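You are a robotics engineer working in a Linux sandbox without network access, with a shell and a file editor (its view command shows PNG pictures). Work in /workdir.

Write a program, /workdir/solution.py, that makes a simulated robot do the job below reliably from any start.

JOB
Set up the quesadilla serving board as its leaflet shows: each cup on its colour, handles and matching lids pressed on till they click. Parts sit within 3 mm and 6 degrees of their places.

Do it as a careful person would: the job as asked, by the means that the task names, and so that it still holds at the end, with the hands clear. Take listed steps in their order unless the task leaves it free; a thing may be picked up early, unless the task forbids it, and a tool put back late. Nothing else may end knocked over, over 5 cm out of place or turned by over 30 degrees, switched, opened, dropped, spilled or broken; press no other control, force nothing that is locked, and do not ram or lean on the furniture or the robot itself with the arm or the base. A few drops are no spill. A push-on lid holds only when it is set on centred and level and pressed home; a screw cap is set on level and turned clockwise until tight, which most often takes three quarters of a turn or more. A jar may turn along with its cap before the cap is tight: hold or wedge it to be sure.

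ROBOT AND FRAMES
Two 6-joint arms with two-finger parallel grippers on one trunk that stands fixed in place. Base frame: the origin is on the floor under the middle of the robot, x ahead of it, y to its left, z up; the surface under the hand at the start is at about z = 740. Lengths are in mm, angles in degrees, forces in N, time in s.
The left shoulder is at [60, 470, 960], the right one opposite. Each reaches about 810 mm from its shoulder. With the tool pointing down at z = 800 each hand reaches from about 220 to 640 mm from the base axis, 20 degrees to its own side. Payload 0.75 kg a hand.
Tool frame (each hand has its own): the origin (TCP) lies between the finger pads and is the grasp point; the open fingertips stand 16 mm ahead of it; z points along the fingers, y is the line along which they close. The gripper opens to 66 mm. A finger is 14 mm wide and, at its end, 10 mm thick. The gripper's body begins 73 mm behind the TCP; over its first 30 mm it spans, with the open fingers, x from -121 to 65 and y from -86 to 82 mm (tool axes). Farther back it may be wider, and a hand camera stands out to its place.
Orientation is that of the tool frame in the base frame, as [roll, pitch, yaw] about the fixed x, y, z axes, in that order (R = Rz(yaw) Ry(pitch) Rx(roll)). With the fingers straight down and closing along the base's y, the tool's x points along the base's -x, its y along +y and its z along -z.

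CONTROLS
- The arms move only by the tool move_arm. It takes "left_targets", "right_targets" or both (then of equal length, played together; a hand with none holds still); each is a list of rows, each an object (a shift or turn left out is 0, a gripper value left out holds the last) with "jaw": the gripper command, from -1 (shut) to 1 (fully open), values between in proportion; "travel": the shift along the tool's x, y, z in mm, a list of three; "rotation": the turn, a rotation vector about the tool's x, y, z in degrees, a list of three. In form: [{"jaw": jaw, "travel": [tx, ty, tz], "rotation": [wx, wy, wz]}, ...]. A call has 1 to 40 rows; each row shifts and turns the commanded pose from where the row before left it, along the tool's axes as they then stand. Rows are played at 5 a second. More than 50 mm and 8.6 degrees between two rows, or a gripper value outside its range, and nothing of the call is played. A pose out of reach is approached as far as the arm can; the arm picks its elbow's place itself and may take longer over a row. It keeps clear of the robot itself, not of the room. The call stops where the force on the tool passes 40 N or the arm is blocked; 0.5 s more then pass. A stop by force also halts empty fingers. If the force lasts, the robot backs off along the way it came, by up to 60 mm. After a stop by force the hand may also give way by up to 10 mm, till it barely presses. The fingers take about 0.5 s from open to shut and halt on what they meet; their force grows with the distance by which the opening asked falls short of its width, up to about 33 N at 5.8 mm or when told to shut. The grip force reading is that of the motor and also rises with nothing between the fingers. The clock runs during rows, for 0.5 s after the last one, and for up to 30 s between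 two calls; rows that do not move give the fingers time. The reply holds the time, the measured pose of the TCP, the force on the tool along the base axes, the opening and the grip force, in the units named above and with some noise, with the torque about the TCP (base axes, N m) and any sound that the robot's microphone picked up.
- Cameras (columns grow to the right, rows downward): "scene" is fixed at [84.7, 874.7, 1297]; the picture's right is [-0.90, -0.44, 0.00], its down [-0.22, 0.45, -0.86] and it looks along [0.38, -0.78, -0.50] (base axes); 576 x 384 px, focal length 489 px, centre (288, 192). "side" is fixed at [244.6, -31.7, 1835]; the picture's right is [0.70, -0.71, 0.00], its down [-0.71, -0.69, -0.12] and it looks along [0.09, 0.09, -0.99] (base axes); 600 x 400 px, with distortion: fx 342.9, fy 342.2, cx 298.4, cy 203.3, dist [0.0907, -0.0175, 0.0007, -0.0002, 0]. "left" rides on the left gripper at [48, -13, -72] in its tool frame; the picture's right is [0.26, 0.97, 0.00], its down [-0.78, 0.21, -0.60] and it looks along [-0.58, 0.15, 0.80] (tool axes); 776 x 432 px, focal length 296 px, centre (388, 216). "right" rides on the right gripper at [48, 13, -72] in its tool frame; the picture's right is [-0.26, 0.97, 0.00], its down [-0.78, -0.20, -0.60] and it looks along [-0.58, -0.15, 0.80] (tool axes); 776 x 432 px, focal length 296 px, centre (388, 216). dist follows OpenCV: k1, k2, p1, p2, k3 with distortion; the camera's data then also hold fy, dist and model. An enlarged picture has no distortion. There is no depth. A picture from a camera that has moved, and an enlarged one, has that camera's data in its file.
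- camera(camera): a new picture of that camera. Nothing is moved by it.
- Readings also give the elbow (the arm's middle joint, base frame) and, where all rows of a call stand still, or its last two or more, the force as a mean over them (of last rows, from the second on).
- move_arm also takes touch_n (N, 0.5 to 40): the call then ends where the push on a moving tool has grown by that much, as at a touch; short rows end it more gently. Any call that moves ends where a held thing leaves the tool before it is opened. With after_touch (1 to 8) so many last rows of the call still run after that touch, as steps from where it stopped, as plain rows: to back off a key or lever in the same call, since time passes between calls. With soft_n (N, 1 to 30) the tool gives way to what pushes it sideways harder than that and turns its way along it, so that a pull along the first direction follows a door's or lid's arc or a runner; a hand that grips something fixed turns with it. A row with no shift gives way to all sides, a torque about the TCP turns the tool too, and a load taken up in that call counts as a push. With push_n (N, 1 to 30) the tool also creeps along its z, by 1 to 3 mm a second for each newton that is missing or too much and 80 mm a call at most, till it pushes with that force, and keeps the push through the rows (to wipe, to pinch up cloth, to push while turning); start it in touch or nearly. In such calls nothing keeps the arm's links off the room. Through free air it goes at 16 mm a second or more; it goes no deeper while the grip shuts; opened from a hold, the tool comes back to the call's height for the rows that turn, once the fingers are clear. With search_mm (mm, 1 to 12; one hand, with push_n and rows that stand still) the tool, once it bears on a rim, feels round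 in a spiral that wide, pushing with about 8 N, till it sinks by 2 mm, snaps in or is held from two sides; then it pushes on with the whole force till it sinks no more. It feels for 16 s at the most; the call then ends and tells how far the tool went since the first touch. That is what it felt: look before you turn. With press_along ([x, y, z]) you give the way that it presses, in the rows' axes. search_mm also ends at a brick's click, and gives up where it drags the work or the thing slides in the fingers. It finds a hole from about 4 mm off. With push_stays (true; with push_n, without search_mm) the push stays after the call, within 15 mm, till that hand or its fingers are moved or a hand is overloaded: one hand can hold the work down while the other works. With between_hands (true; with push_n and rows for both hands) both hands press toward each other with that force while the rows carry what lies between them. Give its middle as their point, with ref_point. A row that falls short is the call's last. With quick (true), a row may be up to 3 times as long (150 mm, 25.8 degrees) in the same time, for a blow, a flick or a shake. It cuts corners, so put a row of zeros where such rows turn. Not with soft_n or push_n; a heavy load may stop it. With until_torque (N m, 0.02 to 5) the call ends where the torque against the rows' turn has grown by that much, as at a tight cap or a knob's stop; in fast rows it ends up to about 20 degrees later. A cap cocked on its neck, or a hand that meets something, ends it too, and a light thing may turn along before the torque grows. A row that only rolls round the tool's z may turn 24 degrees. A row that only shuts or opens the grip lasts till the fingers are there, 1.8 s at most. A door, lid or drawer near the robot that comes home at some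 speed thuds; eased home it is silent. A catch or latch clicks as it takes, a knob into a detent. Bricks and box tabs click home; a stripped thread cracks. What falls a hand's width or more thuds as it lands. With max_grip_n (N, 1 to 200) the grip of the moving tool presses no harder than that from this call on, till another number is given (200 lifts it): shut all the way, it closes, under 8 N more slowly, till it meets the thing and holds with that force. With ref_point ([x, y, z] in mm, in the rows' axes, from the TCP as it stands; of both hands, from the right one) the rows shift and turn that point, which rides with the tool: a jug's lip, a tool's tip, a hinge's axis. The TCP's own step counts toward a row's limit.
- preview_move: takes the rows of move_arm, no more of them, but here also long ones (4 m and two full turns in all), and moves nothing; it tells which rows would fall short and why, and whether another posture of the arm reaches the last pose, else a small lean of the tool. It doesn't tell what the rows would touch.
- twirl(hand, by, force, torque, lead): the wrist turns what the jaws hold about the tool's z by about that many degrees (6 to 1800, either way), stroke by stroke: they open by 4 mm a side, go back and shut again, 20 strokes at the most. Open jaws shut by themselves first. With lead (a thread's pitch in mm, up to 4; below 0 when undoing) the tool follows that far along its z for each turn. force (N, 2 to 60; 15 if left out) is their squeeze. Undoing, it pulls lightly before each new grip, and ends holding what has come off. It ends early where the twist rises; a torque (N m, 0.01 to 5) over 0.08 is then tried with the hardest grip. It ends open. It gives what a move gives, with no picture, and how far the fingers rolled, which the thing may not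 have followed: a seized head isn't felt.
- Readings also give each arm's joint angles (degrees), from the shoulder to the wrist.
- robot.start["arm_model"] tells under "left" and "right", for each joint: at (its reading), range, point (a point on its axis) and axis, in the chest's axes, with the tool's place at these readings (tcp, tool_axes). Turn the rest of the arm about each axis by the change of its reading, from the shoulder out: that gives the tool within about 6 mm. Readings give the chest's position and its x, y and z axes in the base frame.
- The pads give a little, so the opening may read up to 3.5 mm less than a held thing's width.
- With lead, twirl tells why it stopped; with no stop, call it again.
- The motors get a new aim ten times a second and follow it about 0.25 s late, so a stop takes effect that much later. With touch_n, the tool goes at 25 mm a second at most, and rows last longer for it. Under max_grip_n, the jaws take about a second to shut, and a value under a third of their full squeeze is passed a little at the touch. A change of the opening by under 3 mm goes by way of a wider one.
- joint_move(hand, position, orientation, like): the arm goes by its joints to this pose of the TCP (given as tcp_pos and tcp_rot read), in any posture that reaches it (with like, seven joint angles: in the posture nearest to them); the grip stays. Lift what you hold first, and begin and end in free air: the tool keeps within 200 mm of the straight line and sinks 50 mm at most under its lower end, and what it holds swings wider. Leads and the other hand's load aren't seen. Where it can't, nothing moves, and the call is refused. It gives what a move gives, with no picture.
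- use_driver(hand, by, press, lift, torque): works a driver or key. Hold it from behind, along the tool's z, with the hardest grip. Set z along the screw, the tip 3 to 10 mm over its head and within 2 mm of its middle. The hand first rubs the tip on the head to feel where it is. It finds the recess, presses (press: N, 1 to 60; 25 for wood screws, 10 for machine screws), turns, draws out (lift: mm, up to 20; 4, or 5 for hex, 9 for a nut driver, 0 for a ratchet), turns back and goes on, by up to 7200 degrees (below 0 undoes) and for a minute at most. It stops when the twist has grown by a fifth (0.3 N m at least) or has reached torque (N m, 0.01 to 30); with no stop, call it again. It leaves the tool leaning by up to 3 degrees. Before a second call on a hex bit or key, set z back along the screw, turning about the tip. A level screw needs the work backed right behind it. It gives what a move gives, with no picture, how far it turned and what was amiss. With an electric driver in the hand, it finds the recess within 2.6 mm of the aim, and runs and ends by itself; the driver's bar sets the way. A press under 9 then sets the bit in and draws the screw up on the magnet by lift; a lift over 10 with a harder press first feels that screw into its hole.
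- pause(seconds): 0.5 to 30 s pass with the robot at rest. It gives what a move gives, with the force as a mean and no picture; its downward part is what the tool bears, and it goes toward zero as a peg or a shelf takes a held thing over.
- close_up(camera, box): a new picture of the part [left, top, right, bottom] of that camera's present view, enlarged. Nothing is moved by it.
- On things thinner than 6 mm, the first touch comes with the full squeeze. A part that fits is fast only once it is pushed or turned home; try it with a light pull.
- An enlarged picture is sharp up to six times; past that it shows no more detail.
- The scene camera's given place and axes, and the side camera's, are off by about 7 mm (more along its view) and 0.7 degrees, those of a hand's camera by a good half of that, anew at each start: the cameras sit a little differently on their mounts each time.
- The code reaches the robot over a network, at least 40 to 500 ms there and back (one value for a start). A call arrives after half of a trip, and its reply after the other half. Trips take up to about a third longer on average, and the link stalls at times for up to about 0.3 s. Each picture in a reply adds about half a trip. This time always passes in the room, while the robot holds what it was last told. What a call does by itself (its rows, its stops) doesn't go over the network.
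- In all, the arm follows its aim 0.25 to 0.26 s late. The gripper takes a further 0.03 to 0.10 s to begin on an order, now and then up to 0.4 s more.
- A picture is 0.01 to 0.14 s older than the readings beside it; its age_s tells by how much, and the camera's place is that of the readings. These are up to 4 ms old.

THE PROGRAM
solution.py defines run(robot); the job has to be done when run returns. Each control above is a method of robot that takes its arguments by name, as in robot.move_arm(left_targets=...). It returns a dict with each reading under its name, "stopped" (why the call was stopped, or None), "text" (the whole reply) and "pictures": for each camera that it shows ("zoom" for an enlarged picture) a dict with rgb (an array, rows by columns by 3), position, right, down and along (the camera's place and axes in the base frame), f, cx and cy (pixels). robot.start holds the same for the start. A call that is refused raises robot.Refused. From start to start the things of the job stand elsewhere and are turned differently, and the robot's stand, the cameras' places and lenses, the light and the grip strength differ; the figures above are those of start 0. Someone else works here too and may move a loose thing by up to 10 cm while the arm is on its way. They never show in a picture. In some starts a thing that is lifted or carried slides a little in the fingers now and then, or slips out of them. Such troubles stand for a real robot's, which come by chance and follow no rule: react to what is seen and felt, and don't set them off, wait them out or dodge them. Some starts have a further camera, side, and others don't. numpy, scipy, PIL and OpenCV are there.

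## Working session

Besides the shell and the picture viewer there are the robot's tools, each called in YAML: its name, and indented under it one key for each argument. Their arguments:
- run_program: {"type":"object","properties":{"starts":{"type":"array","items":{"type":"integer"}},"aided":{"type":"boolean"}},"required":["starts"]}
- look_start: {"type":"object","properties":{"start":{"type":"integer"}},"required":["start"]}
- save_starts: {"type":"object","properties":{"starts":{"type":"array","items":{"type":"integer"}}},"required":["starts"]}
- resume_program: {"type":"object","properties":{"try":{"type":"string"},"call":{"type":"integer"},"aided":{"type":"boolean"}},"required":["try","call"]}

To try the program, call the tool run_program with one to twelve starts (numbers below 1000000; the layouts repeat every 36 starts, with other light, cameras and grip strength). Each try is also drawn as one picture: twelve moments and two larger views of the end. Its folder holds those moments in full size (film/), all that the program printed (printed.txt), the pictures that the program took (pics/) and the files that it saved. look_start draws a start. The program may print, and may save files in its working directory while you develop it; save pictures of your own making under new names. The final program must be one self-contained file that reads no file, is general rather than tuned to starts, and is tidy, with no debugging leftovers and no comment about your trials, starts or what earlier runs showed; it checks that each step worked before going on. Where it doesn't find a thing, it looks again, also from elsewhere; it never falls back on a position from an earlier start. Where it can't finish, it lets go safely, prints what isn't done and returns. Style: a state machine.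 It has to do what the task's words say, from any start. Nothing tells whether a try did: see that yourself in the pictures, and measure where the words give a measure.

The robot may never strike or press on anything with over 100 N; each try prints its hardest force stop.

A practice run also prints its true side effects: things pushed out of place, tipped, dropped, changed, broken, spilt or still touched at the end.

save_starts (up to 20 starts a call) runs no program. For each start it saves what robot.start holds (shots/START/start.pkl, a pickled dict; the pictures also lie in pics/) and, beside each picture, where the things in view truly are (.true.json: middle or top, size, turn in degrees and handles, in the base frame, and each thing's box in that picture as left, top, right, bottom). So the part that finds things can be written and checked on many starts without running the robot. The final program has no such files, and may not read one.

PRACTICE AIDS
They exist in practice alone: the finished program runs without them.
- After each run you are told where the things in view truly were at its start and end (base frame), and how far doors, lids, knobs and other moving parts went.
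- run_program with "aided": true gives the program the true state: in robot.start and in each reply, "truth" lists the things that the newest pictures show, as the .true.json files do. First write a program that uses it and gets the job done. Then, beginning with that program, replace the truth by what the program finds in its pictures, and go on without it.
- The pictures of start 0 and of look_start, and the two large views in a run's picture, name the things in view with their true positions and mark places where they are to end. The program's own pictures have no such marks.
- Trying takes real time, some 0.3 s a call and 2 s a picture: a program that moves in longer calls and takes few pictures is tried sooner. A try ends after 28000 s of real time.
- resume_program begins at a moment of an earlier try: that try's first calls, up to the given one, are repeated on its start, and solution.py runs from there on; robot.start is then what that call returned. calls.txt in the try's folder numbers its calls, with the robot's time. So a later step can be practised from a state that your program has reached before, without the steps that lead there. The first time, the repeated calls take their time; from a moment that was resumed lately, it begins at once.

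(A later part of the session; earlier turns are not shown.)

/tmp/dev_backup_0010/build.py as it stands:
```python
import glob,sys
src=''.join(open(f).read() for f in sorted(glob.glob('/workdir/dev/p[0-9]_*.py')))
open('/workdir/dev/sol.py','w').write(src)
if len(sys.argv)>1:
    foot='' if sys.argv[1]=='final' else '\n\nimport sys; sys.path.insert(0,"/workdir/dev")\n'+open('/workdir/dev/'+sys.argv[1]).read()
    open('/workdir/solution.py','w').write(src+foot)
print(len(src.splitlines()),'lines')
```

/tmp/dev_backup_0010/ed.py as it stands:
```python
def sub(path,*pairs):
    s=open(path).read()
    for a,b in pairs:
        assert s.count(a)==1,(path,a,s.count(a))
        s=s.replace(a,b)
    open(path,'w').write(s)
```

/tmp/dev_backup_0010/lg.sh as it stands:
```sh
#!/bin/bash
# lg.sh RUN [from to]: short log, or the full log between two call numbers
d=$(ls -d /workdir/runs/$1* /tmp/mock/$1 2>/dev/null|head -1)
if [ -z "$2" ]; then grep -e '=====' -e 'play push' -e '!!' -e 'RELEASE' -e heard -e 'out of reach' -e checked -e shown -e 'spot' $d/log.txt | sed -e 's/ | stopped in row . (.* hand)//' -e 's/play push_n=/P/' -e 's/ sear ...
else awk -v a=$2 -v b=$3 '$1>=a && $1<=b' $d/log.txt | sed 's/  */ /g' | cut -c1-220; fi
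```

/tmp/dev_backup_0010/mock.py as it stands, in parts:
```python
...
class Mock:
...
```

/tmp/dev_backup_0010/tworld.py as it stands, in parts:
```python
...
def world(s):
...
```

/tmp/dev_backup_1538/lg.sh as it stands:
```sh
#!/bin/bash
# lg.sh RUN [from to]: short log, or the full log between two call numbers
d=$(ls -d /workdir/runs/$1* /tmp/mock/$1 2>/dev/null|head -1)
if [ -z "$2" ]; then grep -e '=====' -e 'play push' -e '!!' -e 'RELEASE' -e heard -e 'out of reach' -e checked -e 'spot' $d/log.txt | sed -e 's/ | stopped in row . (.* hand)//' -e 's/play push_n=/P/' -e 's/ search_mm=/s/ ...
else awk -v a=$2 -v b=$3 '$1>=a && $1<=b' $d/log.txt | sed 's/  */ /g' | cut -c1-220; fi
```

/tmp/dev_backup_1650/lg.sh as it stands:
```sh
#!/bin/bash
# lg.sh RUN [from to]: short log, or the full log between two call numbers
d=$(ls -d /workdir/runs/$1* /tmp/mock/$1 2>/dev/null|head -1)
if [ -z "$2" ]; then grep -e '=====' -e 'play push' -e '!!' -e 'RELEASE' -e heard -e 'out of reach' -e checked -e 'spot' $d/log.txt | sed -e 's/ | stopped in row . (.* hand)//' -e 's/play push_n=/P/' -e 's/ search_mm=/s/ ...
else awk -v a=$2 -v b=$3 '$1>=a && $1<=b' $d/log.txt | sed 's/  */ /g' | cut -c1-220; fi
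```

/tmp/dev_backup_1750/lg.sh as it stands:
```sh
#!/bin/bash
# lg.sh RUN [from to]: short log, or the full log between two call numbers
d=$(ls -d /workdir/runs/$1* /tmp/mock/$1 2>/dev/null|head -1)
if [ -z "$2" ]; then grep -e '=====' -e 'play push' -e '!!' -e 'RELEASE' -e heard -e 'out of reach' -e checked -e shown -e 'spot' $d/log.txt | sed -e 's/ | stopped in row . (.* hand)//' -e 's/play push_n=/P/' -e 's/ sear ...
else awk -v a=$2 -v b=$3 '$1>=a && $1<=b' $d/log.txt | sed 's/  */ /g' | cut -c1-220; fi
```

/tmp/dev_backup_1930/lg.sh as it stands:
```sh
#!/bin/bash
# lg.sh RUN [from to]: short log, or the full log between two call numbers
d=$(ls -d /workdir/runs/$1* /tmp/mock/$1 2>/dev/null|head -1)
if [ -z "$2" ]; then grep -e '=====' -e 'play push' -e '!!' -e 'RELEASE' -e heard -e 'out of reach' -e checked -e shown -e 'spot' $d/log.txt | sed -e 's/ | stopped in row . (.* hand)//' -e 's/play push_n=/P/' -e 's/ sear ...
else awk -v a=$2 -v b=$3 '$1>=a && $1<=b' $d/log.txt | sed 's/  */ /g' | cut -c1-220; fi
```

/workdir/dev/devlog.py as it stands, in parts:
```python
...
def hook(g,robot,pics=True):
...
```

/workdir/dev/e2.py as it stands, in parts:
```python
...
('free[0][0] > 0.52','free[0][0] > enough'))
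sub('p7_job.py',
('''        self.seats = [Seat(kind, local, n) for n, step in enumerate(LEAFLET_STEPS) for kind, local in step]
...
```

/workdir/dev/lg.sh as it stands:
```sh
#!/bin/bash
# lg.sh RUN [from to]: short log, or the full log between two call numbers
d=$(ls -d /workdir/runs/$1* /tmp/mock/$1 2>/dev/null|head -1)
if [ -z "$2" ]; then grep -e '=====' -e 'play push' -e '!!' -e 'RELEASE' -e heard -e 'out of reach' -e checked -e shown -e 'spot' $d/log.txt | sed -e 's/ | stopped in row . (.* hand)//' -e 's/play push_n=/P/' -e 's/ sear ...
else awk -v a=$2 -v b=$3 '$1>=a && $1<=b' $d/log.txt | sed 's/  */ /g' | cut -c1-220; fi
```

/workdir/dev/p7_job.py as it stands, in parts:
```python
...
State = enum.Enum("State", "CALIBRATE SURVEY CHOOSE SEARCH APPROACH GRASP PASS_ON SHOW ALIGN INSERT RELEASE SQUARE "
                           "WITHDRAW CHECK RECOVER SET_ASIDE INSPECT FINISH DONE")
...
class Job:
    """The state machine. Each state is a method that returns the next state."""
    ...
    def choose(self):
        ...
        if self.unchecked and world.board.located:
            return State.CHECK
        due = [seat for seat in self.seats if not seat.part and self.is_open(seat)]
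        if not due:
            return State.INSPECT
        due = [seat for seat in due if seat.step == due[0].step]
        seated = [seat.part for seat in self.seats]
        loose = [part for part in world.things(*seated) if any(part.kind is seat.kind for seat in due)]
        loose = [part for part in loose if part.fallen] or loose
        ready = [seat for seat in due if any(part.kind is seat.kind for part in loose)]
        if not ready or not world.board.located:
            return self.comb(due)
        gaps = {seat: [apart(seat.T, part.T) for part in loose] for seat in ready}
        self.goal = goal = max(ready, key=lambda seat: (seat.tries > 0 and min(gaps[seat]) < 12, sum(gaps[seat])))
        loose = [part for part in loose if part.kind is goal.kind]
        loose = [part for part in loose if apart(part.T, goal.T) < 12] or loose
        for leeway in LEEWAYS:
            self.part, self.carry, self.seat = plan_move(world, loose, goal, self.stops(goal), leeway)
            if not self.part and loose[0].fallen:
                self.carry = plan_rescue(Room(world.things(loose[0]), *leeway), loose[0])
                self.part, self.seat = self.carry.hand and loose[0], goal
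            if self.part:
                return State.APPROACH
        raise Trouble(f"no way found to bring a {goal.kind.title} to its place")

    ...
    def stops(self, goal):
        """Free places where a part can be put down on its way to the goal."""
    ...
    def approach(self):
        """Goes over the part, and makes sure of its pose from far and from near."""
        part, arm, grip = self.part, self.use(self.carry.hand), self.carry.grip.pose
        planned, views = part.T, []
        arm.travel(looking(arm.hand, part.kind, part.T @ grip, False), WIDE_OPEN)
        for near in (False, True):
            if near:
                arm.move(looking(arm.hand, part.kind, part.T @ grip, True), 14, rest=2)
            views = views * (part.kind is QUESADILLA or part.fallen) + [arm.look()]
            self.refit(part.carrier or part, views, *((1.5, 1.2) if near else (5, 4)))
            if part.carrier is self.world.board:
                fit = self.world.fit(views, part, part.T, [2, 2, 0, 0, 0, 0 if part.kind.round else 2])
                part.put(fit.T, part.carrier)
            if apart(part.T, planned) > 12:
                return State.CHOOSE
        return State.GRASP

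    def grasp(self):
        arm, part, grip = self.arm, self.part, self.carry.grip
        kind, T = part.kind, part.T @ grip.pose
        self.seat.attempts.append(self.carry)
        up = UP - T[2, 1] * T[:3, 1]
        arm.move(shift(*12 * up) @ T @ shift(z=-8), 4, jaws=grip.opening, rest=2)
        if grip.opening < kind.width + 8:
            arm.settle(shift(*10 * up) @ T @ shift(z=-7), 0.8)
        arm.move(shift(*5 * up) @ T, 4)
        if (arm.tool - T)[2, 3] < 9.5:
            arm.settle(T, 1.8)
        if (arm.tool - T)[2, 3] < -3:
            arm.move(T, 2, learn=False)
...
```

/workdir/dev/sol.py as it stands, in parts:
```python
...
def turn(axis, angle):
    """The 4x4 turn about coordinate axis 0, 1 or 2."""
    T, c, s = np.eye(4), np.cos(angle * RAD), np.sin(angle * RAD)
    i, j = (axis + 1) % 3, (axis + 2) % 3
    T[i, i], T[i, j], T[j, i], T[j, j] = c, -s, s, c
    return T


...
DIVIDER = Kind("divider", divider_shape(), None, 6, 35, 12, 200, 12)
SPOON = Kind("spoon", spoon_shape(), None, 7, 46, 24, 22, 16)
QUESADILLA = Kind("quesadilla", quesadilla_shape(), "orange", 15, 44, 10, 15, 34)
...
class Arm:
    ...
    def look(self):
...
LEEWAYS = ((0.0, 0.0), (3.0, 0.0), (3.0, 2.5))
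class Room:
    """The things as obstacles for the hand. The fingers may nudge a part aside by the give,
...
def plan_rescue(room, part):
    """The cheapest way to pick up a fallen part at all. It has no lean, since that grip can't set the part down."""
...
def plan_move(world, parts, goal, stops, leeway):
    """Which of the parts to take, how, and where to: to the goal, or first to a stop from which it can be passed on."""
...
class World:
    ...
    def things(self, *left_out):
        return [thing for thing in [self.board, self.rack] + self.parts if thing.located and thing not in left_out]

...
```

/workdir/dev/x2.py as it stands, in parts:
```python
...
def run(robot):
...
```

```bash
cd /workdir/dev; cat mock.py; cat replay.py; cat rec.py; bash lg.sh 026_start110 60 80
```

```text
"dev only: a crude stand-in for the robot, to exercise the program's logic"
import sys,os,time; sys.path.insert(0,'/workdir/dev')
import numpy as np, cv2, data, sol as S
from sol import *
COL={'board':(150,95,60),'rack':(150,155,155),'handle':(45,45,48),'divider':(175,145,95),'spoon':(200,160,110),'quesadilla':(228,185,120),'red':(205,50,45),'green':(70,150,70),'white':(245,245,243)}
CLEAR={'divider':1.4,'spoon':1.4,'cup':3.5,'handle':1.4,'lid':1.6}
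class Obj:
    def __init__(s,kind,T): s.kind,s.T,s.fast,s.hand,s.inside=kind,T,False,None,None
def paint(o,p,n,ray):
    k=o.kind; c=np.tile(np.array(COL[k.colour if k.round else k.name],'f4'),(len(p),1)); u,v=p[:,0],p[:,1]; top=n[:,2]>.99
    if k is BOARD:
        for x in SLOTS: c[top&(abs(u-x)<3.6)&(abs(v)<25.6)]*=.35
        q=p+ray*(-9.6/np.minimum(ray[:,2:],-1e-3))
        for col,y in LANES.items():
            c[top&(np.hypot(u-HOLE_U,v-y)<4.8)]*=.35; w=top&(np.hypot(u-WELL_U,v-y)<24); c[w]*=.7
            c[w&(np.hypot(q[:,0]-WELL_U,q[:,1]-y)<14)]=COL[col]
    if k is RACK:
        for x in RACK_SLOTS: c[top&(abs(u-x)<3.6)&(abs(v)<25.6)]*=.45
        for x in RACK_HOLES: c[top&(np.hypot(u-x,v+80)<4.8)]*=.45
    if k.name=='cup': c[top&(np.hypot(u,v)<22.8)]*=.72
    if k is QUESADILLA:
        f=(abs(v)<4.8)&(n[:,2]>-.5); c[f]=(240,165,45); a=np.degrees(np.arctan2(p[:,2],u))
        for i,b in enumerate(np.cumsum([9,13,7,15,11,8,16,10,12,7,14,9,13,11,15])): c[f&(np.hypot((a-b)*.9,v-2.5*np.sin(i*2.))<1.7)]=((60,45,30),(190,50,40))[i%2]
    return c
class Mock:
    class Refused(Exception): pass
    def __init__(s,start,seed=0,slips=(),moves=(),lying=.5,slides=()):
        s.rng=rng=np.random.default_rng(seed*100+start); T=data.truth(start); b=[t for t in T if 'board' in t['name']][0]
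        s.board=Obj(BOARD,flat(*b['centre'][:2],764,b['yaw']))
        d=np.array([t['centre'][:2]+[t['yaw']] for t in T if t['name']=='divider']).mean(0); s.rack=Obj(RACK,flat(d[0],d[1],740,d[2]))
        s.objs=[s.board,s.rack]+[Obj(k,s.rack.T@l) for k,l in RACK_SEATS]
        for t in T:
            if t['name']=='toasted quesadilla': s.objs.append(Obj(QUESADILLA,flat(*t['centre'][:2],t['foot_top_z'][0],t['yaw']+90)))
            for n,c in (('salsa','red'),('sour','white'),('guac','green')):
                if t['name'].startswith(n): s.objs.append(Obj(CUPS[c],flat(*t['centre'][:2],740)))
        for k in [HANDLE,HANDLE,*LIDS.values()]:
            while True:
                P=flat(rng.uniform(290,640),b['centre'][1]-rng.uniform(0,430),740-5*0,rng.uniform(0,360))
                if s.roomy(k,P,38): s.objs.append(Obj(k,P)); break
        s.cal={h:Calibration(h) for h in HANDS}; s.q={};s.cmd={};s.op={};s.wander={};s.load={h:None for h in HANDS};s.sag={}
        for h in HANDS:
            s.cal[h].values=np.r_[rng.normal(size=6)*Calibration.SPREAD[:6]*.7,np.zeros(6)]; s.cal[h].mount=nudge(nominal_mount(h),np.r_[rng.normal(size=3)*2,rng.normal(size=3)*.2])
            s.cmd[h]=flat(400,250*SIDE[h],1010)@pose(DOWN); s.q[h]=inverse(h,s.cmd[h]); s.op[h]=66.; s.wander[h]=np.zeros(6); s.sag[h]=rng.uniform(-.5,0)
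        s.heard=[]; s.n=0; s.lifts=0; s.slips=dict(slips); s.slides=dict(slides); s.moves=dict(moves); s.lying=lying; s.notes=[]; s.t=0; s.slip_at=None; s.start=s.reply()
        y,x=np.mgrid[:432,:776]; s.rays=np.dstack([(x-387.5)/296,(y-215.5)/296,np.ones(x.shape)]).astype('f4')
    def note(s,*a):
        t=' '.join(map(str,a))
        if not s.notes or s.notes[-1][1]!=t: s.notes.append((s.n,t)); print('   mock',s.n,t,flush=True)
    def roomy(s,k,P,gap,*out):
        pts=apply(P,k.shape.skin[::3])[:,:2]
        for o in s.objs:
            if o in out or o.hand: continue
            if o.kind in (BOARD,RACK):
                if o.kind.shape.solids[0].depth(apply(inv(o.T),np.c_[pts,0*pts[:,0]+750])).min()<gap: return False
            elif apart(o.T,P)<330 and np.linalg.norm(apply(o.T,o.kind.shape.skin[::5])[None,:,:2]-pts[:,None],axis=2).min()<gap: return False
        return True
    def true(s,h): return s.cal[h].true(forward(h,s.q[h]))
    def reply(s,stopped=None):
        r={'stopped':stopped,'text':'\n'.join(['heard: '+', '.join(s.heard)] if s.heard else []),'time_s':s.n}; s.heard=[]
        for h in HANDS:
            T=forward(h,s.q[h]); r|={h+'_tcp_pos':T[:3,3].round(1),h+'_tcp_rot':Rotation.from_matrix(T[:3,:3]).as_euler('xyz',degrees=True).round(1),h+'_opening':round(s.op[h],1),h+'_joint angles':[0]*7,h+'_contact_force':[0,0,0],h+'_grip_force':0}
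        return r
    def seats(s,k):
        out=[s.board.T@l for st in LEAFLET_STEPS for kk,l in st if kk.name==k.name and k.name in CLEAR and k.name!='lid']+[s.rack.T@l for kk,l in RACK_SEATS if kk is k]
        return out+[o.T@shift(z=28.5) for o in s.objs if k.name=='lid' and o.kind.name=='cup' and lean_of(o.T)<8]
    def contact(s,o,T):
        "the shift that keeps a part out of what is under it"
        k=o.kind
        for P in s.seats(k) if lean_of(T)<12 else ():
            d=(P-T)[:3,3]; r=norm(d[:2])
            if r<12 and d[2]>-k.depth:
                if r<CLEAR[k.name] or o.inside:
                    o.inside=True; push=np.r_[d[:2]*max(0,1-(2 if k.name=='cup' else .5)/max(r,1e-6)),max(0,d[2]+(k.clicks and not o.fast))]
                    if k.clicks and not o.fast and d[2]>2: o.fast=True; s.heard.append('snap')
                    if o.fast: push[2]=d[2]
                    return push
                return np.array([0,0,d[2]+k.depth])
        if o.fast: return min(((P-T)[:3,3] for P in s.seats(k)),key=norm)
        o.inside=False; pts=apply(T,k.shape.corners); floor=np.full(len(pts),740.)
        for b,z in ((s.board,764),(s.rack,758)): floor[b.kind.shape.solids[0].depth(apply(inv(b.T),np.c_[pts[:,:2],0*floor+750]))<0]=z
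        return np.array([0,0,max(0,(floor-pts[:,2]).max())])
    def step(s,h):
        c=inverse(h,s.cmd[h]); s.wander[h]=.8*s.wander[h]+.6*s.rng.normal(size=6)*[.06,.15,.2,.1,.12,.1]
        lever=norm(wrist(h,s.cmd[h])[:2])/500
        lo=np.array([-.15,s.sag[h]-2.2*lever,-.75,-.15,-.25,-.2])+s.wander[h]; hi=np.array([.15,s.sag[h],0,.2,.25,.2])+s.wander[h]
        s.q[h]=c-np.clip(c-s.q[h],lo,hi); s.comply(h)
    def comply(s,h):
        o=s.load[h]; T=s.true(h)
        if o:
            d=s.contact(o,T@o.rel[h])
            if d.any(): s.q[h]=inverse(h,s.cal[h].reading(shift(*d)@T)); T=s.true(h)
            if sum(x is o for x in s.load.values())==1: o.T=T@o.rel[h]
            if s.lifts in s.slides and o.T[2,3]>835:
                x,z,a=s.slides.pop(s.lifts); o.rel[h]=PADS@shift(x,0,z)@turn(1,a)@inv(PADS)@o.rel[h]; s.note('SLIDE',o.kind.title,x,z,a)
            if s.slip_at is not None and o.T[2,3]>s.slip_at: s.slip_at=None; s.note('SLIP',o.kind.title); s.drop(h,True)
        s.watch(h,T)
    def watch(s,h,T):
        hand=Shape(fingers(round(s.op[h])).solids+HAND_BODY); held=s.load[h]
        if apply(T,hand.corners)[:,2].min()<739: s.note('HIT table by',h)
        for o in s.objs:
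            if o is held or norm((o.T-T)[:3,3])>300: continue
            p=apply(inv(T)@o.T,o.kind.shape.skin); d=min(x.depth(p).min() for x in hand.solids)
            if o.kind in (BOARD,RACK): d=min(d,o.kind.shape.solids[0].depth(apply(inv(o.T)@T,hand.corners)).min())
            if d<-1.5: s.note('HIT',o.kind.title,'by',h,'hand')
            if held and o.kind not in (BOARD,RACK) and (held.kind.name,o.kind.name)!=('lid','cup') and apart(o.T,held.T)<120:
                p=apply(inv(o.T)@held.T,held.kind.shape.skin)
                if min(x.depth(p).min() for x in o.kind.shape.solids)<-1.5: s.note('HIT',o.kind.title,'by held',held.kind.title)
    def drop(s,h,slip=False):
        o=s.load[h]; s.load[h]=None; s.op[h]=.1 if slip else s.op[h]
        if o in s.load.values(): return
        o.hand=None; k=o.kind
        if o.fast: return
        if slip:
            down=s.rng.random()<s.lying and not k.round
            for i in range(200):
                P=flat(*(o.T[:2,3]+s.rng.normal(size=2)*(15+i)),800,yaw_of(o.T)+s.rng.normal()*20)@turn(0,s.rng.choice([90,-90]) if down or k in (SPOON,DIVIDER) else 0)
                if s.roomy(k,P,4,o): break
            o.T=P
        elif lean_of(o.T)<12: o.T=flat(*o.T[:3,3],yaw_of(o.T))
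        z=o.T[2,3]
        for _ in range(300):
            o.T=shift(z=-1)@o.T; d=s.contact(o,o.T); o.T=shift(*d)@o.T
            if d[2]>0: break
        if slip: s.note('lands',o.T[:3,3].round(),'lean',round(lean_of(o.T)))
        elif z-o.T[2,3]>8: s.note('FELL',k.title,round(z-o.T[2,3]))
    def jaws(s,h,w):
        T=s.true(h)
        if s.load[h]:
            if w>s.op[h]+1: s.drop(h); s.op[h]=w
            return
        for o in s.objs[2:] if w<s.op[h] else ():
            if norm((o.T-T)[:3,3])>120: continue
            g=np.mgrid[-2:8.5:2.5,-s.op[h]/2:s.op[h]/2:.25,4:16.5:2].reshape(3,-1).T; p=apply(inv(o.T)@T,g); y=g[np.min([x.depth(p) for x in o.kind.shape.solids],0)<0,1]
            if len(y) and np.ptp(y)>w:
                rel=inv(T)@o.T; rel=shift(y=-(y.min()+y.max())/2)@rel; width=np.ptp(y)
                if abs(rel[1,1])>.6 and o.kind in (HANDLE,DIVIDER,QUESADILLA):
                    a=np.cross(rel[:3,1],[0,np.sign(rel[1,1]),0]); rel=PADS@pose(rot(unit(a)*np.arcsin(min(1,norm(a)))/RAD))@inv(PADS)@rel; rel[1,3]=0; width=o.kind.width
                o.rel=getattr(o,'rel',{})|{h:rel}; o.hand=h; s.load[h]=o; s.op[h]=max(width-1.2,2); s.lifts+=1; o.inside=o.inside or any(norm((P-o.T)[:3,3])<3 for P in s.seats(o.kind))
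                if s.lifts in s.slips: s.slip_at=o.T[2,3]+s.slips[s.lifts]
                return
        s.op[h]=max(w,.1)
    def move_arm(s,left_targets=None,right_targets=None,push_n=None,press_along=None,search_mm=None,max_grip_n=None,**k):
        s.n+=1; h='left' if left_targets else 'right'; rows=left_targets or right_targets; assert 1<=len(rows)<=40; short=False
        for r in rows: assert norm(r.get('travel',0))<=50 and norm(r.get('rotation',0))<=8.6,r
        for r in rows:
            s.cmd[h]=nudge(s.cmd[h],np.r_[r.get('travel',[0,0,0]),r.get('rotation',[0,0,0])]); q=inverse(h,s.cmd[h])
            short|=norm(wrist(h,s.cmd[h]))>605.8 or q[1]>-8.7 or q[4]>126 or max(abs(q[3]),abs(q[5]))>175
            s.step(h)
            if 'jaw' in r: s.jaws(h,(r['jaw']+1)*33)
        stopped=None
        if push_n:
            o=s.load[h]; searched=False
            for _ in range(80):
                z=s.true(h)[2,3]; s.q[h]=inverse(h,shift(z=-(4 if push_n>10 and o and o.inside else 1))@forward(h,s.q[h])); s.comply(h)
                if s.true(h)[2,3]>z-.05:
                    near=[P for P in s.seats(o.kind) if apart(P,o.T)<4] if search_mm and not o.inside and not searched else []; searched=True
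                    if not near or s.rng.random()<.2: break
                    s.q[h]=inverse(h,shift(*(near[0]-o.T)[:2,3])@forward(h,s.q[h]))
            stopped='sank' if search_mm and o and o.inside else None
            for g in HANDS: s.cmd[g]=forward(g,s.q[g]+(Arm.EASY if stopped and g==h else 0))
        if 'touch_n' in k:
            stopped='touch'
            for g in HANDS: s.cmd[g]=forward(g,s.q[g]+(Arm.EASY if g==h else 0))
        if s.lifts in s.moves and not s.load[h] and len(rows)>9: s.shove(s.moves.pop(s.lifts))
        r=s.reply(stopped); r['text']+='\nout of reach'*bool(short); return r
    def shove(s,name):
        os_=[o for o in s.objs if o.kind.name==name and (o is s.board or o.T[2,3]<745)]
        if not os_: return
        o=os_[s.rng.integers(len(os_))]; riders=[x for x in s.objs[2:] if o.kind in (BOARD,RACK) and o.kind.shape.solids[0].depth(apply(inv(o.T),[[*x.T[:2,3],750]]))[0]<0]
        for i in range(300):
            a=s.rng.uniform(0,6.3); r=s.rng.uniform(40,100)*(1-i/320); P=shift(r*np.cos(a),r*np.sin(a))@o.T@turn(2,s.rng.normal()*8)
            if s.roomy(o.kind,P,12,o,*riders) and 270<P[0,3]<680:
                for x in riders: x.T=P@inv(o.T)@x.T
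                o.T=P; s.note('MOVED',o.kind.title,round(r)); return
    def joint_move(s,hand,position,orientation,like=None):
        s.n+=1; s.cmd[hand]=pose(Rotation.from_euler('xyz',orientation,degrees=True).as_matrix(),position); s.step(hand); return s.reply()
    def pause(s,seconds): s.n+=1; return s.reply()
    def camera(s,camera):
        s.n+=1; h=camera; F=s.true(h)@s.cal[h].mount; eye=F[:3,3]; D=s.rays@F[:3,:3].T.astype('f4')
        with np.errstate(divide='ignore'): depth=np.where(D[...,2]<-1e-3,(740-eye[2])/D[...,2],1e5).astype('f4')
        X=eye+D*depth[...,None]; table=(X[...,0]>215)&(X[...,0]<900)&(abs(X[...,1])<750)
        im=np.where(table[...,None],np.float32([235,190,138]),np.float32([120,130,160])); depth[~table]=1e5; L=unit(np.array([.3,.4,1]))
        items=[(o,o.kind.shape.solids,o.T) for o in s.objs]+[(None,fingers(round(s.op[g])).solids+(HAND_BODY if g!=h else []),s.true(g)) for g in HANDS]
        for o,solids,T in items:
            e=apply(inv(T),eye)
            for x in solids:
                C=apply(inv(F)@T,x.corners)
                if C[:,2].max()<5: continue
                uv=C[:,:2]/np.maximum(C[:,2:],1)*296+(388,216); a=np.clip(uv.min(0)-2,0,(776,432)).astype(int); b=np.clip(uv.max(0)+2,0,(776,432)).astype(int)
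                if (b<=a).any(): continue
                w=np.s_[a[1]:b[1],a[0]:b[0]]; ray=D[w].reshape(-1,3)@T[:3,:3].astype('f4'); N=x.planes[:,:3].astype('f4'); st=(N@e+x.planes[:,3]).astype('f4')
                sl=ray@N.T; sl[sl==0]=1e-9; t=-st/sl; en=np.where(sl<0,t,0); i=en.argmax(1); en=en.max(1); hit=(en<np.where(sl>0,t,1e5).min(1))&(en<depth[w].ravel())&(en>0)
                if hit.any():
                    n=N[i[hit]]; c=paint(o,e+ray[hit]*en[hit,None],n,ray[hit]) if o else np.float32([40,38,38])
                    m=hit.reshape(depth[w].shape); im[w][m]=c*(.72+.28*(n@T[:3,:3].T@L))[:,None]; depth[w][m]=en[hit]
        im=np.clip(cv2.GaussianBlur(im,(0,0),.8)+s.rng.normal(size=im.shape)*2,0,255).astype('u1'); R=forward(h,s.q[h])@nominal_mount(h)
        r=s.reply(); r['pictures']={h:dict(rgb=im,position=R[:3,3],right=R[:3,0],down=R[:3,1],along=R[:3,2],f=296,cx=388,cy=216)}; return r
    def verdict(s):
        bad=[]
        for st in LEAFLET_STEPS:
            for k,l in st:
                P=s.board.T@l; o=min((o for o in s.objs if o.kind is k),key=lambda o:norm((o.T-P)[:3,3]))
                if norm((o.T-P)[:3,3])>3 or lean_of(o.T)>6 or k.clicks and not o.fast: bad.append('%s %.1f'%(k.title,norm((o.T-P)[:3,3])))
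        return bad or 'DONE'
if __name__=='__main__':
    import devlog
    start=int(sys.argv[1]); kw=eval('dict(%s)'%' '.join(sys.argv[2:])); d='/tmp/mock/%d_%d'%(start,kw.get('seed',0)); os.makedirs(d,exist_ok=True); os.chdir(d); pics=kw.pop('pics',False)
    t=time.time(); R=Mock(start,**kw); devlog.hook(vars(S),R,pics); S.Job(R).run(); print('start',start,kw,R.verdict(),R.n,'calls %.0fs'%(time.time()-t))
"offline replay of a run with its own solution.py; returns the globals and all World.fit calls"
import sys,os,rec,devlog,tempfile,pickle
def replay(path,stop=10**9,src=None):
    path=os.path.abspath(path); g={'__name__':'x'}; exec(compile(open(src or path+'/solution.py').read(),'solution.py','exec'),g)
    R=rec.Replay(path,stop); R.t=0; rec.Recorder=lambda r:r; fits=[]; jobs=[]
    fit=g['World'].fit
    def f(s,views,thing,T,sigma,*a,**k):
        r=fit(s,views,thing,T,sigma,*a,**k); fits.append(dict(n=R.n,view=views[0],thing=thing,T0=T,fit=r,all=[(t,t.T.copy(),t.carrier) for t in s.things()])); return r
    g['World'].fit=f
    init=g['Job'].__init__
    def i(s,*a): jobs.append(s); init(s,*a)
    g['Job'].__init__=i
    cwd=os.getcwd(); os.makedirs('/tmp/rp',exist_ok=True); os.chdir('/tmp/rp')
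    try: g['run'](R)
    except rec.End as e: print('END',e)
    os.chdir(cwd)
    return g,jobs[0],fits
"dev only: record every call and reply; replay them offline"
import pickle, numpy as np, cv2, os, time
class Recorder:
    def __init__(s,robot):
        s._r=robot; s.start=robot.start; s.Refused=robot.Refused; s.n=0; s.f=open('rec.pkl','wb'); pickle.dump(('start',{},robot.start),s.f); s.t=0; s.truth=None
    def __getattr__(s,name):
        fn=getattr(s._r,name)
        def call(**k):
            t=time.time()
            try: r=fn(**k)
            except s.Refused as e:
                pickle.dump((name,k,str(e)),s.f); s.f.flush(); raise
            s.n+=1; s.t+=time.time()-t
            q=dict(r)
            if r.get('pictures') and r.get('truth'): s.truth=r['truth']
            if r.get('pictures'): q['pictures']={c:{**p,'rgb':cv2.imencode('.png',p['rgb'],[cv2.IMWRITE_PNG_COMPRESSION,1])[1]} for c,p in r['pictures'].items()}
            pickle.dump((name,k,q),s.f); s.f.flush(); return r
        return call
def load(path):
    out=[]
    with open(os.path.join(path,'rec.pkl'),'rb') as f:
        while True:
            try: out.append(pickle.load(f))
            except EOFError: return out
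def unpack(r):
    if isinstance(r,dict) and r.get('pictures'):
        r=dict(r); r['pictures']={c:{**p,'rgb':p['rgb'] if p['rgb'].ndim==3 else cv2.imdecode(p['rgb'],1)} for c,p in r['pictures'].items()}
    return r
class End(BaseException): pass
class Replay:
    class Refused(Exception): pass
    def __init__(s,path,stop=10**9):
        s.log=load(path); s.start=s.log[0][2]; s.n=0; s.i=0; s.stop=stop
    def __getattr__(s,name):
        def call(**k):
            s.i+=1
            if s.i>=len(s.log) or s.n>=s.stop: raise End('end of record')
            nm,kk,r=s.log[s.i]
            if nm!=name or set(kk)!=set(k): raise End(f'diverged at {s.n+1}: {name} {list(k)} vs {nm} {list(kk)}')
            if isinstance(r,str): raise s.Refused(r)
            s.n+=1; return unpack(r)
        return call
60 play max_grip_n=20 [ 419.3 -401.2 774.4] op 50.6 grip 18.4 F [-0.4 0.3 0.1] 
61 move r 3 [ 419.3 -401.2 782.4] err [-3.9 -0.8 -3.8] 0.8 Fz -4.3 op 50.6 
62 move r 5 [ 419.3 -401.2 819.4] err [ 0.0 -0.4 -4.1] 0.6 Fz -4.9 op 50.6 
62 -- ALIGN
64 DROP red cup row 11 from [ 415.7 -402.6 780.8] hand now [ 316.1 -146.7 832.7]
64 move r 15 [ 318.4 -145.6 870.7] err [ 0.1 1.3 -3.5] 0.2 Fz 2.0 op 0.0 
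64 !! ALIGN: the right arm did not get there: the held thing left the tool
64 -- RECOVER
67 move r 3 [ 318.3 -144.2 875.3] err [-0.3 1.9 4.7] 0.6 Fz -4.1 op 7.9 
68 move r 5 [ 318.3 -144.2 907.3] err [-0.8 -1.1 5.2] 0.6 Fz -3.4 op 7.9 
68 -- SEARCH
69 move r 1 [ 317.5 -145.3 912.5] err [ 0.2 -0.3 6.1] 0.5 Fz -2.3 op 7.9 
71 move r 14 [ 238.4 -119.5 954.9] err [-0.3 0.6 1.1] 0.2 Fz -1.1 op 65.9 
73 move r 15 [ 347.5 -142.4 967.9] err [-0.2 -1.2 -0.9] 0.3 Fz -2.1 op 65.9 
75 move r 10 [ 273.0 -221.7 931.8] err [2.4 1.7 2.7] 0.2 Fz -0.2 op 65.9 
77 move r 14 [ 379.4 -199.0 954.9] err [ 2.3 -0.9 -1.9] 0.2 Fz -1.7 op 65.9 
78 fit 3 red cup sup 0.17 seen 517 share 1.00 d [ 5.0 3.8 -9.4 -2.5 11.1 -0.0] at [ 319.9 -153.0 745.6]
78 fit 4 red cup sup 0.17 seen 517 share 1.00 d [ 5.0 3.8 -9.4 -2.5 11.1 -0.0] at [ 319.9 -153.0 745.6]
78 spot_fallen red cup 0.69[ 341.4 -208.0 780.7] lean 1 0.68[ 341.5 -207.9 780.7] lean 1 0.68[ 341.5 -208.0 780.7] lean 1 TRUE [('salsa', [346.0, -209.0, 781.0], 0), ('sour ', [699.0, -349.0, 757.0], 0), ('guaca', [501.0
78 ===== red cup from [ 340.9 -207.9 763.9] to [ 54.0 -63.0] right cost 0.0 lean 0 open 66
79 move r 19 [ 346.3 -207.0 868.8] err [0.5 1.8 2.2] 0.5 Fz 1.8 op 65.9 
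```

```bash
cd /workdir/dev; cat > e.py <<'E'
from ed import sub
sub('p7_job.py',("views = views * (part.kind is QUESADILLA or part.fallen) + [arm.look()]","views = (views if part.kind is QUESADILLA or part.fallen else []) + [arm.look()]"))
sub('mock.py',("down=s.rng.random()<s.lying and not k.round","down=s.rng.random()<s.lying; way=s.rng.choice([90,180,180] if k.name=='cup' else [180] if k.round else [90,-90])"),
("turn(0,s.rng.choice([90,-90]) if down or k in (SPOON,DIVIDER) else 0)","turn(0,way if down or k in (SPOON,DIVIDER) else 0)"),
("    t=time.time(); R=Mock(start,**kw); devlog.hook(vars(S),R,pics); S.Job(R).run();","    steps=kw.pop('steps',range(6)); t=time.time(); R=Mock(start,**kw); devlog.hook(vars(S),R,pics); J=S.Job(R); J.seats=[x for x in J.seats if x.step in steps]; J.run();"))
E
python e.py; python build.py x2.py; export OMP_NUM_THREADS=1; (timeout 550 python mock.py 3 "steps=(2,),lying=1,slips={1:60,4:70,7:65},pics=True" > /tmp/mock3.txt 2>&1 &) ; timeout 550 python mock.py 2 "steps=(4,5),lying=1,slips={1:60,6:70,10:65},pics=True" > /tmp/mock2.txt 2>&1; cat /tmp/mock3.txt /tmp/mock2.txt
```

```text
2169 lines
   mock 66 SLIP red cup
   mock 66 lands [ 484.0 -363.0  766.0] lean 90
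66 ALIGN: the red cup has left the fingers
   mock 149 SLIP green cup
   mock 149 lands [ 309.0 -282.0  774.0] lean 180
149 ALIGN: the green cup has left the fingers
Traceback (most recent call last):
  File "/workdir/dev/mock.py", line 208, in <module>
    steps=kw.pop('steps',range(6)); t=time.time(); R=Mock(start,**kw); devlog.hook(vars(S),R,pics); J=S.Job(R); J.seats=[x for x in J.seats if x.step in steps]; J.run(); print('start',start,kw,R.verdict(),R.n,'calls %.0fs'%(time.time()-t))
                                                                                                                                                                 ~~~~~^^
  File "/workdir/dev/sol.py", line 1549, in run
    state = self.step(state)
  File "/workdir/dev/devlog.py", line 86, in stp
    r=step(s,state)
  File "/workdir/dev/sol.py", line 1556, in step
    return getattr(self, state.name.lower())()
           ~~~~~~~~~~~~~~~~~~~~~~~~~~~~~~~~~^^
  File "/workdir/dev/sol.py", line 1747, in choose
    self.part, self.carry, self.seat = plan_move(world, loose, goal, self.stops(goal), leeway)
                                       ~~~~~~~~~^^^^^^^^^^^^^^^^^^^^^^^^^^^^^^^^^^^^^^^^^^^^^^
  File "/workdir/dev/sol.py", line 1331, in plan_move
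    carry = plan_carry(rooms[part], part.T, goal, twists_of(world, part), cost)
  File "/workdir/dev/sol.py", line 1267, in plan_carry
    cost = (lean / 25) ** 2 + sum(1.5 for way in seat.attempts[1:] if way.hand == hand and abs(way.lean - lean) < 12)
                              ~~~^^^^^^^^^^^^^^^^^^^^^^^^^^^^^^^^^^^^^^^^^^^^^^^^^^^^^^^^^^^^^^^^^^^^^^^^^^^^^^^^^^^^
  File "/workdir/dev/sol.py", line 1267, in <genexpr>
    cost = (lean / 25) ** 2 + sum(1.5 for way in seat.attempts[1:] if way.hand == hand and abs(way.lean - lean) < 12)
                                                                                               ~~~~~~~~~^~~~~~
TypeError: unsupported operand type(s) for -: 'NoneType' and 'int'
   mock 64 SLIP spoon
   mock 64 lands [287.0 128.0 744.0] lean 90
64 ALIGN: the spoon has left the fingers
198 APPROACH: the spoon is not where it was
261 APPROACH: the spoon is not where it was
   mock 288 SLIP quesadilla
   mock 288 lands [535.0  -5.0 747.0] lean 90
297 ALIGN: the quesadilla has left the fingers
309 CHOOSE: no way found to bring a quesadilla to its place
310 CHOOSE: no way found to bring a quesadilla to its place
311 CHOOSE: no way found to bring a quesadilla to its place
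312 CHOOSE: no way found to bring a quesadilla to its place
313 CHOOSE: no way found to bring a quesadilla to its place
314 CHOOSE: no way found to bring a quesadilla to its place
315 CHOOSE: no way found to bring a quesadilla to its place
316 CHOOSE: no way found to bring a quesadilla to its place
317 CHOOSE: no way found to bring a quesadilla to its place
318 CHOOSE: no way found to bring a quesadilla to its place
319 CHOOSE: no way found to bring a quesadilla to its place
320 CHOOSE: no way found to bring a quesadilla to its place
321 CHOOSE: no way found to bring a quesadilla to its place
322 CHOOSE: no way found to bring a quesadilla to its place
323 CHOOSE: no way found to bring a quesadilla to its place
324 CHOOSE: no way found to bring a quesadilla to its place
325 CHOOSE: no way found to bring a quesadilla to its place
326 CHOOSE: no way found to bring a quesadilla to its place
327 CHOOSE: no way found to bring a quesadilla to its place
328 CHOOSE: no way found to bring a quesadilla to its place
329 CHOOSE: no way found to bring a quesadilla to its place
330 CHOOSE: no way found to bring a quesadilla to its place
331 CHOOSE: no way found to bring a quesadilla to its place
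332 CHOOSE: no way found to bring a quesadilla to its place
333 CHOOSE: no way found to bring a quesadilla to its place
334 CHOOSE: no way found to bring a quesadilla to its place
335 CHOOSE: no way found to bring a quesadilla to its place
336 CHOOSE: no way found to bring a quesadilla to its place
337 CHOOSE: no way found to bring a quesadilla to its place
338 CHOOSE: no way found to bring a quesadilla to its place
339 CHOOSE: no way found to bring a quesadilla to its place
340 CHOOSE: no way found to bring a quesadilla to its place
341 CHOOSE: no way found to bring a quesadilla to its place
342 CHOOSE: no way found to bring a quesadilla to its place
343 CHOOSE: no way found to bring a quesadilla to its place
344 CHOOSE: no way found to bring a quesadilla to its place
345 CHOOSE: no way found to bring a quesadilla to its place
346 CHOOSE: no way found to bring a quesadilla to its place
347 CHOOSE: no way found to bring a quesadilla to its place
348 CHOOSE: no way found to bring a quesadilla to its place
349 CHOOSE: no way found to bring a quesadilla to its place
350 CHOOSE: no way found to bring a quesadilla to its place
351 CHOOSE: no way found to bring a quesadilla to its place
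352 CHOOSE: no way found to bring a quesadilla to its place
353 CHOOSE: no way found to bring a quesadilla to its place
354 CHOOSE: no way found to bring a quesadilla to its place
355 CHOOSE: no way found to bring a quesadilla to its place
362 Not done: a spoon is not in its place.
362 Not done: a quesadilla is not in its place.
362 Not done: a quesadilla is not in its place.
362 Not done: a quesadilla is not in its place.
362 Not done: a quesadilla is not in its place.
start 2 {'lying': 1, 'slips': {1: 60, 6: 70, 10: 65}} ['handle 405.3', 'handle 133.8', 'divider 123.0', 'divider 151.4', 'divider 180.0', 'divider 208.7', 'divider 237.5', 'red cup 272.3', 'white cup 374.9', 'green cup 379.6', 'red lid 353.5', 'white lid 305.7', 'green lid 140.7', 'spoon 63.5', 'quesadilla 158.4', 'quesadilla 158.2', 'quesadilla 163.3', 'quesadilla 173.2'] 363 calls 446s
```

```bash
cd /workdir/dev; bash lg.sh 3_0 64 150 | grep -v ' move ' | cut -c1-170 | head -70; echo; bash lg.sh 2_0 64 310 | grep -e '!!' -e spot -e '===' -e 'shown' -e checked| cut -c1-200 | head -50
```

```text
65 -- ALIGN
66 !! ALIGN: the red cup has left the fingers
66 -- RECOVER
68 -- SEARCH
78 fit 3 red cup sup 0.11 seen 515 share 1.00 d [ 3.9 1.8 5.4 2.5 15.7 0.0] at [ 333.5 -137.9 760.4]
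78 fit 4 red cup sup 0.11 seen 515 share 1.00 d [ 3.9 1.8 5.4 2.5 15.7 0.0] at [ 333.5 -137.9 760.4]
78 spot_fallen red cup 0.66[ 484.8 -380.0 766.0] lean 89 0.66[ 484.7 -379.9 766.0] lean 89 0.66[ 484.7 -379.9 766.0] lean 89 TRUE []
78 ===== red cup from [ 484.2 -363.2 765.8] to [ 54.0 -63.0] right cost 7.1 lean 48 open 66
81 fit 5 red cup sup 0.77 seen 166 share 1.00 d [ 1.1 -0.3 -0.9 0.1 -0.2 0.0] at [ 483.8 -362.3 764.7]
83 fit 6 red cup sup 0.78 seen 326 share 1.00 d [ 0.5 0.0 0.2 0.1 0.1 -0.0] at [ 483.9 -362.4 765.1]
83 -- GRASP
87 play max_grip_n=20 [ 486.4 -396.8 771.7] op 50.6 grip 0 F [0 0 0] 
89 -- SHOW
96 fingers sup 0.90 seen 129 [-0.9 -0.0 -1.1 -0.0 -0.2 -0.1]
96 fit 7 red cup sup 0.74 seen 125 share 0.78 d [-1.3 0.1 0.8 0.2 1.5 0.0] at [415.8 -89.1 882.1]
96 fit 8 red cup sup 0.74 seen 125 share 0.78 d [-7.6 0.1 1.6 0.2 16.4 0.0] at [416.0 -89.1 882.1]
96 fit 9 red cup sup 0.40 seen 80 share 0.72 d [ 6.2 0.1 3.1 0.2 -5.3 -0.0] at [417.1 -89.1 883.3]
96 fit 10 red cup sup 0.26 seen 150 share 0.85 d [-11.7 0.2 -2.0 0.1 13.0 0.0] at [420.8 -89.0 877.9]
96 fit 11 red cup sup 0.38 seen 85 share 0.76 d [ 16.2 0.3 7.1 0.5 -18.2 -0.0] at [421.5 -88.9 882.3]
96 shown red cup [-1.3 0.1 0.8 0.2 1.5 0.0]
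96 -- ALIGN
100 fit 12 red cup sup 0.82 seen 101 share 0.97 d [ 0.2 0.1 -0.0 0.2 -0.1 0.0] at [ 332.0 -133.0 835.3]
100 fit 13 red cup sup 0.82 seen 101 share 0.97 d [ 0.8 0.1 -0.1 0.1 -0.2 0.0] at [ 332.4 -133.3 835.2]
100 fit 14 board sup 0.90 seen 83 share 0.21 d [ 0.3 0.1 -0.1 -0.0 -0.0 -0.0] at [394.8 -80.2 763.9]
102 fit 15 red cup sup 0.81 seen 101 share 0.97 d [ 0.2 0.1 -0.0 0.2 -0.1 -0.0] at [ 332.3 -134.1 774.5]
102 fit 16 red cup sup 0.50 seen 49 share 0.90 d [ 2.4 0.4 -1.4 0.7 12.4 -0.0] at [ 334.4 -134.9 773.1]
102 fit 17 board sup 0.92 seen 115 share 0.38 d [-0.1 0.0 0.0 0.0 -0.0 0.0] at [394.8 -80.1 764.0]
103 -- INSERT
106 play push_n=3 [ 326.5 -132.2 788.9] op 50.6 grip 0 F [0 0 0] 
106 -- RELEASE height 0.3 off [-0.8 -1.7]
107 -- WITHDRAW
110 -- CHECK
111 fit 18 board sup 0.79 seen 205 share 0.63 d [ 0.0 -0.1 0.1 -0.0 0.0 0.2] at [394.7 -80.1 764.1]
111 fit 19 red cup sup 0.74 seen 118 share 1.00 d [ 0.3 -1.8 0.1 0.1 0.4 0.0] at [ 331.3 -136.1 755.2]
111 fit 20 red cup sup 0.74 seen 118 share 1.00 d [ 0.4 -1.8 0.1 -0.0 0.4 0.0] at [ 331.3 -136.2 755.2]
111 checked red cup [ 1.7 -0.6 0.1 -0.2 0.4 60.0] ok 
111 ===== white cup from [ 595.1 -171.3 739.5] to [54.0 0.0] right cost 0.8 lean 16 open 66
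115 fit 21 white cup sup 0.93 seen 129 share 1.00 d [ 0.2 -0.1 -0.4 -0.0 0.0 -0.0] at [ 595.3 -171.5 739.6]
117 fit 22 white cup sup 0.93 seen 129 share 1.00 d [ 0.0 -0.0 -0.3 -0.0 -0.0 -0.0] at [ 595.3 -171.5 739.7]
117 -- GRASP
121 play max_grip_n=20 [ 597.1 -169.6 778.0] op 50.6 grip 0 F [0 0 0] 
123 -- ALIGN
125 fit 23 white cup sup 0.89 seen 117 share 0.91 d [ 0.0 -0.0 0.7 0.1 -0.0 0.0] at [ 392.6 -136.7 836.8]
125 fit 24 white cup sup 0.90 seen 117 share 0.91 d [-0.2 -0.1 0.8 -0.0 0.1 -0.0] at [ 392.4 -136.7 837.0]
125 fit 25 board sup 0.97 seen 118 share 0.26 d [-0.1 -0.0 -0.0 0.0 0.0 -0.2] at [394.6 -80.0 764.0]
127 fit 26 white cup sup 0.75 seen 117 share 0.91 d [-0.0 -0.0 0.2 0.1 -0.1 0.0] at [ 394.9 -131.5 775.7]
127 fit 27 white cup sup 0.75 seen 117 share 0.91 d [-0.1 -0.1 0.3 0.0 -0.1 0.0] at [ 394.8 -131.5 775.8]
127 fit 28 board sup 0.98 seen 150 share 0.33 d [-0.0 -0.1 0.0 0.0 0.0 -0.0] at [394.6 -80.0 764.0]
128 -- INSERT
131 play push_n=3 [ 398.2 -134.1 792.6] op 50.6 grip 0 F [0 0 0] 
131 -- RELEASE height 0.2 off [ 1.0 -0.0]
132 -- WITHDRAW
135 -- CHECK
136 fit 29 board sup 0.89 seen 270 share 0.59 d [-0.0 0.2 -0.0 -0.0 0.0 -0.0] at [394.8 -79.9 764.0]
136 fit 30 white cup sup 0.79 seen 129 share 1.00 d [ 0.5 0.3 0.2 -0.1 0.1 -0.0] at [ 395.4 -133.9 755.2]
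136 fit 31 white cup sup 0.79 seen 129 share 1.00 d [ 0.5 0.3 0.2 -0.0 0.1 0.0] at [ 395.5 -133.9 755.2]
136 checked white cup [-0.0 0.6 0.2 -0.1 0.1 60.0] ok 
136 ===== green cup from [ 304.9 -281.7 739.6] to [54.0 63.0] right cost 0.3 lean 0 open 66
140 fit 32 green cup sup 0.84 seen 133 share 1.00 d [-0.2 0.8 -0.6 -0.0 0.0 0.0] at [ 304.8 -280.9 739.4]
142 fit 33 green cup sup 0.83 seen 131 share 1.00 d [-0.0 -0.0 -0.3 0.0 0.0 0.0] at [ 304.7 -281.0 739.7]
142 -- GRASP
146 play max_grip_n=20 [ 306.7 -278.7 775.0] op 48.8 grip 0 F [0 0 0] 
148 -- ALIGN
149 !! ALIGN: the green cup has left the fingers
149 -- RECOVER

64 !! ALIGN: the spoon has left the fingers
76 spot_fallen spoon TRUE []
76 spot spoon 
76 ===== spoon from [311.6 186.3 744.0] to [105.0 63.0] right cost 6.6 lean 48 open 31
115 checked spoon [ 0.0 -0.1 0.0 0.1 0.2 -0.9] ok 
115 ===== spoon from [303.8 235.7 744.0] to [ 50.0 -80.0] RELAY left cost 0.0 lean 0 open 31
147 ===== spoon from [319.3 136.6 743.9] to [105.0 0.0] right cost 3.0 lean 32 open 31
185 checked spoon [ 0.0 0.3 -0.0 -0.1 0.2 -1.5] ok 
193 spot_fallen spoon 0.50[610.2 242.1 771.6] lean 121 0.28[576.0 228.5 785.2] lean 113 TRUE []
193 ===== spoon from [580.7 221.3 793.7] to [105.0 -63.0] left cost 12.8 lean 120 open 27
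198 !! APPROACH: the spoon is not where it was
211 spot_fallen spoon TRUE []
211 spot spoon 
219 spot_fallen spoon 0.29[463.8 122.8 837.9] lean 153 0.21[533.9 -3.6 790.1] lean 65 TRUE []
219 spot spoon 
227 spot_fallen spoon 0.22[592.6 116.5 796.9] lean 83 TRUE []
227 spot spoon 
235 spot_fallen spoon TRUE []
235 spot spoon 
243 spot_fallen spoon TRUE []
243 spot spoon 
251 spot_fallen spoon TRUE []
251 spot spoon 
259 spot_fallen spoon 0.47[546.9 115.3 779.5] lean 133 0.29[548.0 164.7 824.0] lean 133 0.28[548.3 167.1 822.0] lean 55 TRUE []
259 ===== spoon from [543.4 145.8 808.6] to [105.0 -63.0] left cost 3.6 lean 180 open 27
261 !! APPROACH: the spoon is not where it was
274 spot_fallen spoon TRUE []
274 spot spoon 
274 ===== quesadilla from [528.4 -11.5 740.0] to [-10.5 0.0] right cost 4.2 lean 40 open 25
294 shown quesadilla [0.0 0.0 0.0 0.0 0.0 0.0]
297 !! ALIGN: the quesadilla has left the fingers
309 spot_fallen spoon 0.31[508.9 24.0 761.7] lean 98 0.29[498.7 21.7 759.9] lean 67 0.28[534.7 15.8 751.6] lean 95 TRUE []
309 spot spoon 
309 spot_fallen quesadilla 0.76[510.2 1.3 748.4] lean 88 0.76[510.2 1.3 748.6] lean 88 0.75[510.2 1.2 748.6] lean 88 TRUE []
309 !! CHOOSE: no way found to bring a quesadilla to its place
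310 !! CHOOSE: no way found to bring a quesadilla to its place
```

```bash
cd /workdir/dev; cat > e.py <<'E'
from ed import sub
sub('p7_job.py',("        self.seat.attempts.append(self.carry)\n","        self.seat.attempts += [self.carry] * (self.carry.lean is not None)\n"),
("""        loose = [part for part in loose if part.fallen] or loose
        ready""","""        ready"""),
("""        for leeway in LEEWAYS:
            self.part, self.carry, self.seat = plan_move(world, loose, goal, self.stops(goal), leeway)
            if not self.part and loose[0].fallen:
                self.carry = plan_rescue(Room(world.things(loose[0]), *leeway), loose[0])
                self.part, self.seat = self.carry.hand and loose[0], goal
            if self.part:
                return State.APPROACH
""","""        groups = [[part] for part in loose if part.fallen] + [[part for part in loose if not part.fallen]]
        for parts, leeway in itertools.product(filter(None, groups), LEEWAYS):
            self.part, self.carry, self.seat = plan_move(world, parts, goal, self.stops(goal), leeway)
            if not self.part and parts[0].fallen:
                self.carry = plan_rescue(Room(world.things(parts[0]), *leeway), parts[0])
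                self.part, self.seat = self.carry.hand and parts[0], goal
            if self.part:
                return State.APPROACH
"""))
E
python e.py; python build.py x2.py; sed -n 207,228p p7_job.py;  export OMP_NUM_THREADS=1; (timeout 550 python mock.py 3 "steps=(2,),lying=1,slips={1:60,4:70,7:65},pics=True" > /tmp/mock3.txt 2>&1 &) ; timeout 550 python mock.py 2 "steps=(2,),seed=1,lying=1,slips={1:60,4:70,7:65},pics=True" > /tmp/mock2.txt 2>&1; sleep 15; cat /tmp/mock3.txt /tmp/mock2.txt
```

```text
2169 lines
        if self.hints:
            return State.SEARCH
        if self.arm.load:
            return self.go_on_with_load()
        self.note_pops()
        if self.unchecked and world.board.located:
            return State.CHECK
        due = [seat for seat in self.seats if not seat.part and self.is_open(seat)]
        if not due:
            return State.INSPECT
        due = [seat for seat in due if seat.step == due[0].step]
        seated = [seat.part for seat in self.seats]
        loose = [part for part in world.things(*seated) if any(part.kind is seat.kind for seat in due)]
        ready = [seat for seat in due if any(part.kind is seat.kind for part in loose)]
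        if not ready or not world.board.located:
            return self.comb(due)
        gaps = {seat: [apart(seat.T, part.T) for part in loose] for seat in ready}
        self.goal = goal = max(ready, key=lambda seat: (seat.tries > 0 and min(gaps[seat]) < 12, sum(gaps[seat])))
        loose = [part for part in loose if part.kind is goal.kind]
        loose = [part for part in loose if apart(part.T, goal.T) < 12] or loose
        groups = [[part] for part in loose if part.fallen] + [[part for part in loose if not part.fallen]]
        for parts, leeway in itertools.product(filter(None, groups), LEEWAYS):
   mock 66 SLIP red cup
   mock 66 lands [ 484.0 -363.0  766.0] lean 90
66 ALIGN: the red cup has left the fingers
   mock 149 SLIP green cup
   mock 149 lands [ 309.0 -282.0  774.0] lean 180
149 ALIGN: the green cup has left the fingers
   mock 251 SLIP green cup
   mock 251 lands [239.0  -7.0 774.0] lean 180
   mock 63 SLIP red cup
   mock 63 lands [ 424.0 -394.0  774.0] lean 180
63 ALIGN: the red cup has left the fingers
   mock 103 HIT red cup by right hand
   mock 144 SLIP red cup
   mock 144 lands [207.0 -50.0 774.0] lean 180
144 ALIGN: the red cup has left the fingers
   mock 223 SLIP red cup
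   mock 223 lands [264.0 -22.0 766.0] lean 90
223 ALIGN: the red cup has left the fingers
287 GRASP: the hand does not get to the white cup
start 2 {'seed': 1, 'lying': 1, 'slips': {1: 60, 4: 70, 7: 65}} ['handle 419.6', 'handle 199.4', 'divider 123.0', 'divider 151.4', 'divider 180.0', 'divider 208.7', 'divider 237.5', 'red lid 212.8', 'white lid 205.5', 'green lid 237.2', 'spoon 337.3', 'spoon 341.5', 'spoon 356.9', 'quesadilla 153.1', 'quesadilla 151.9', 'quesadilla 156.2', 'quesadilla 165.5'] 349 calls 53s
```

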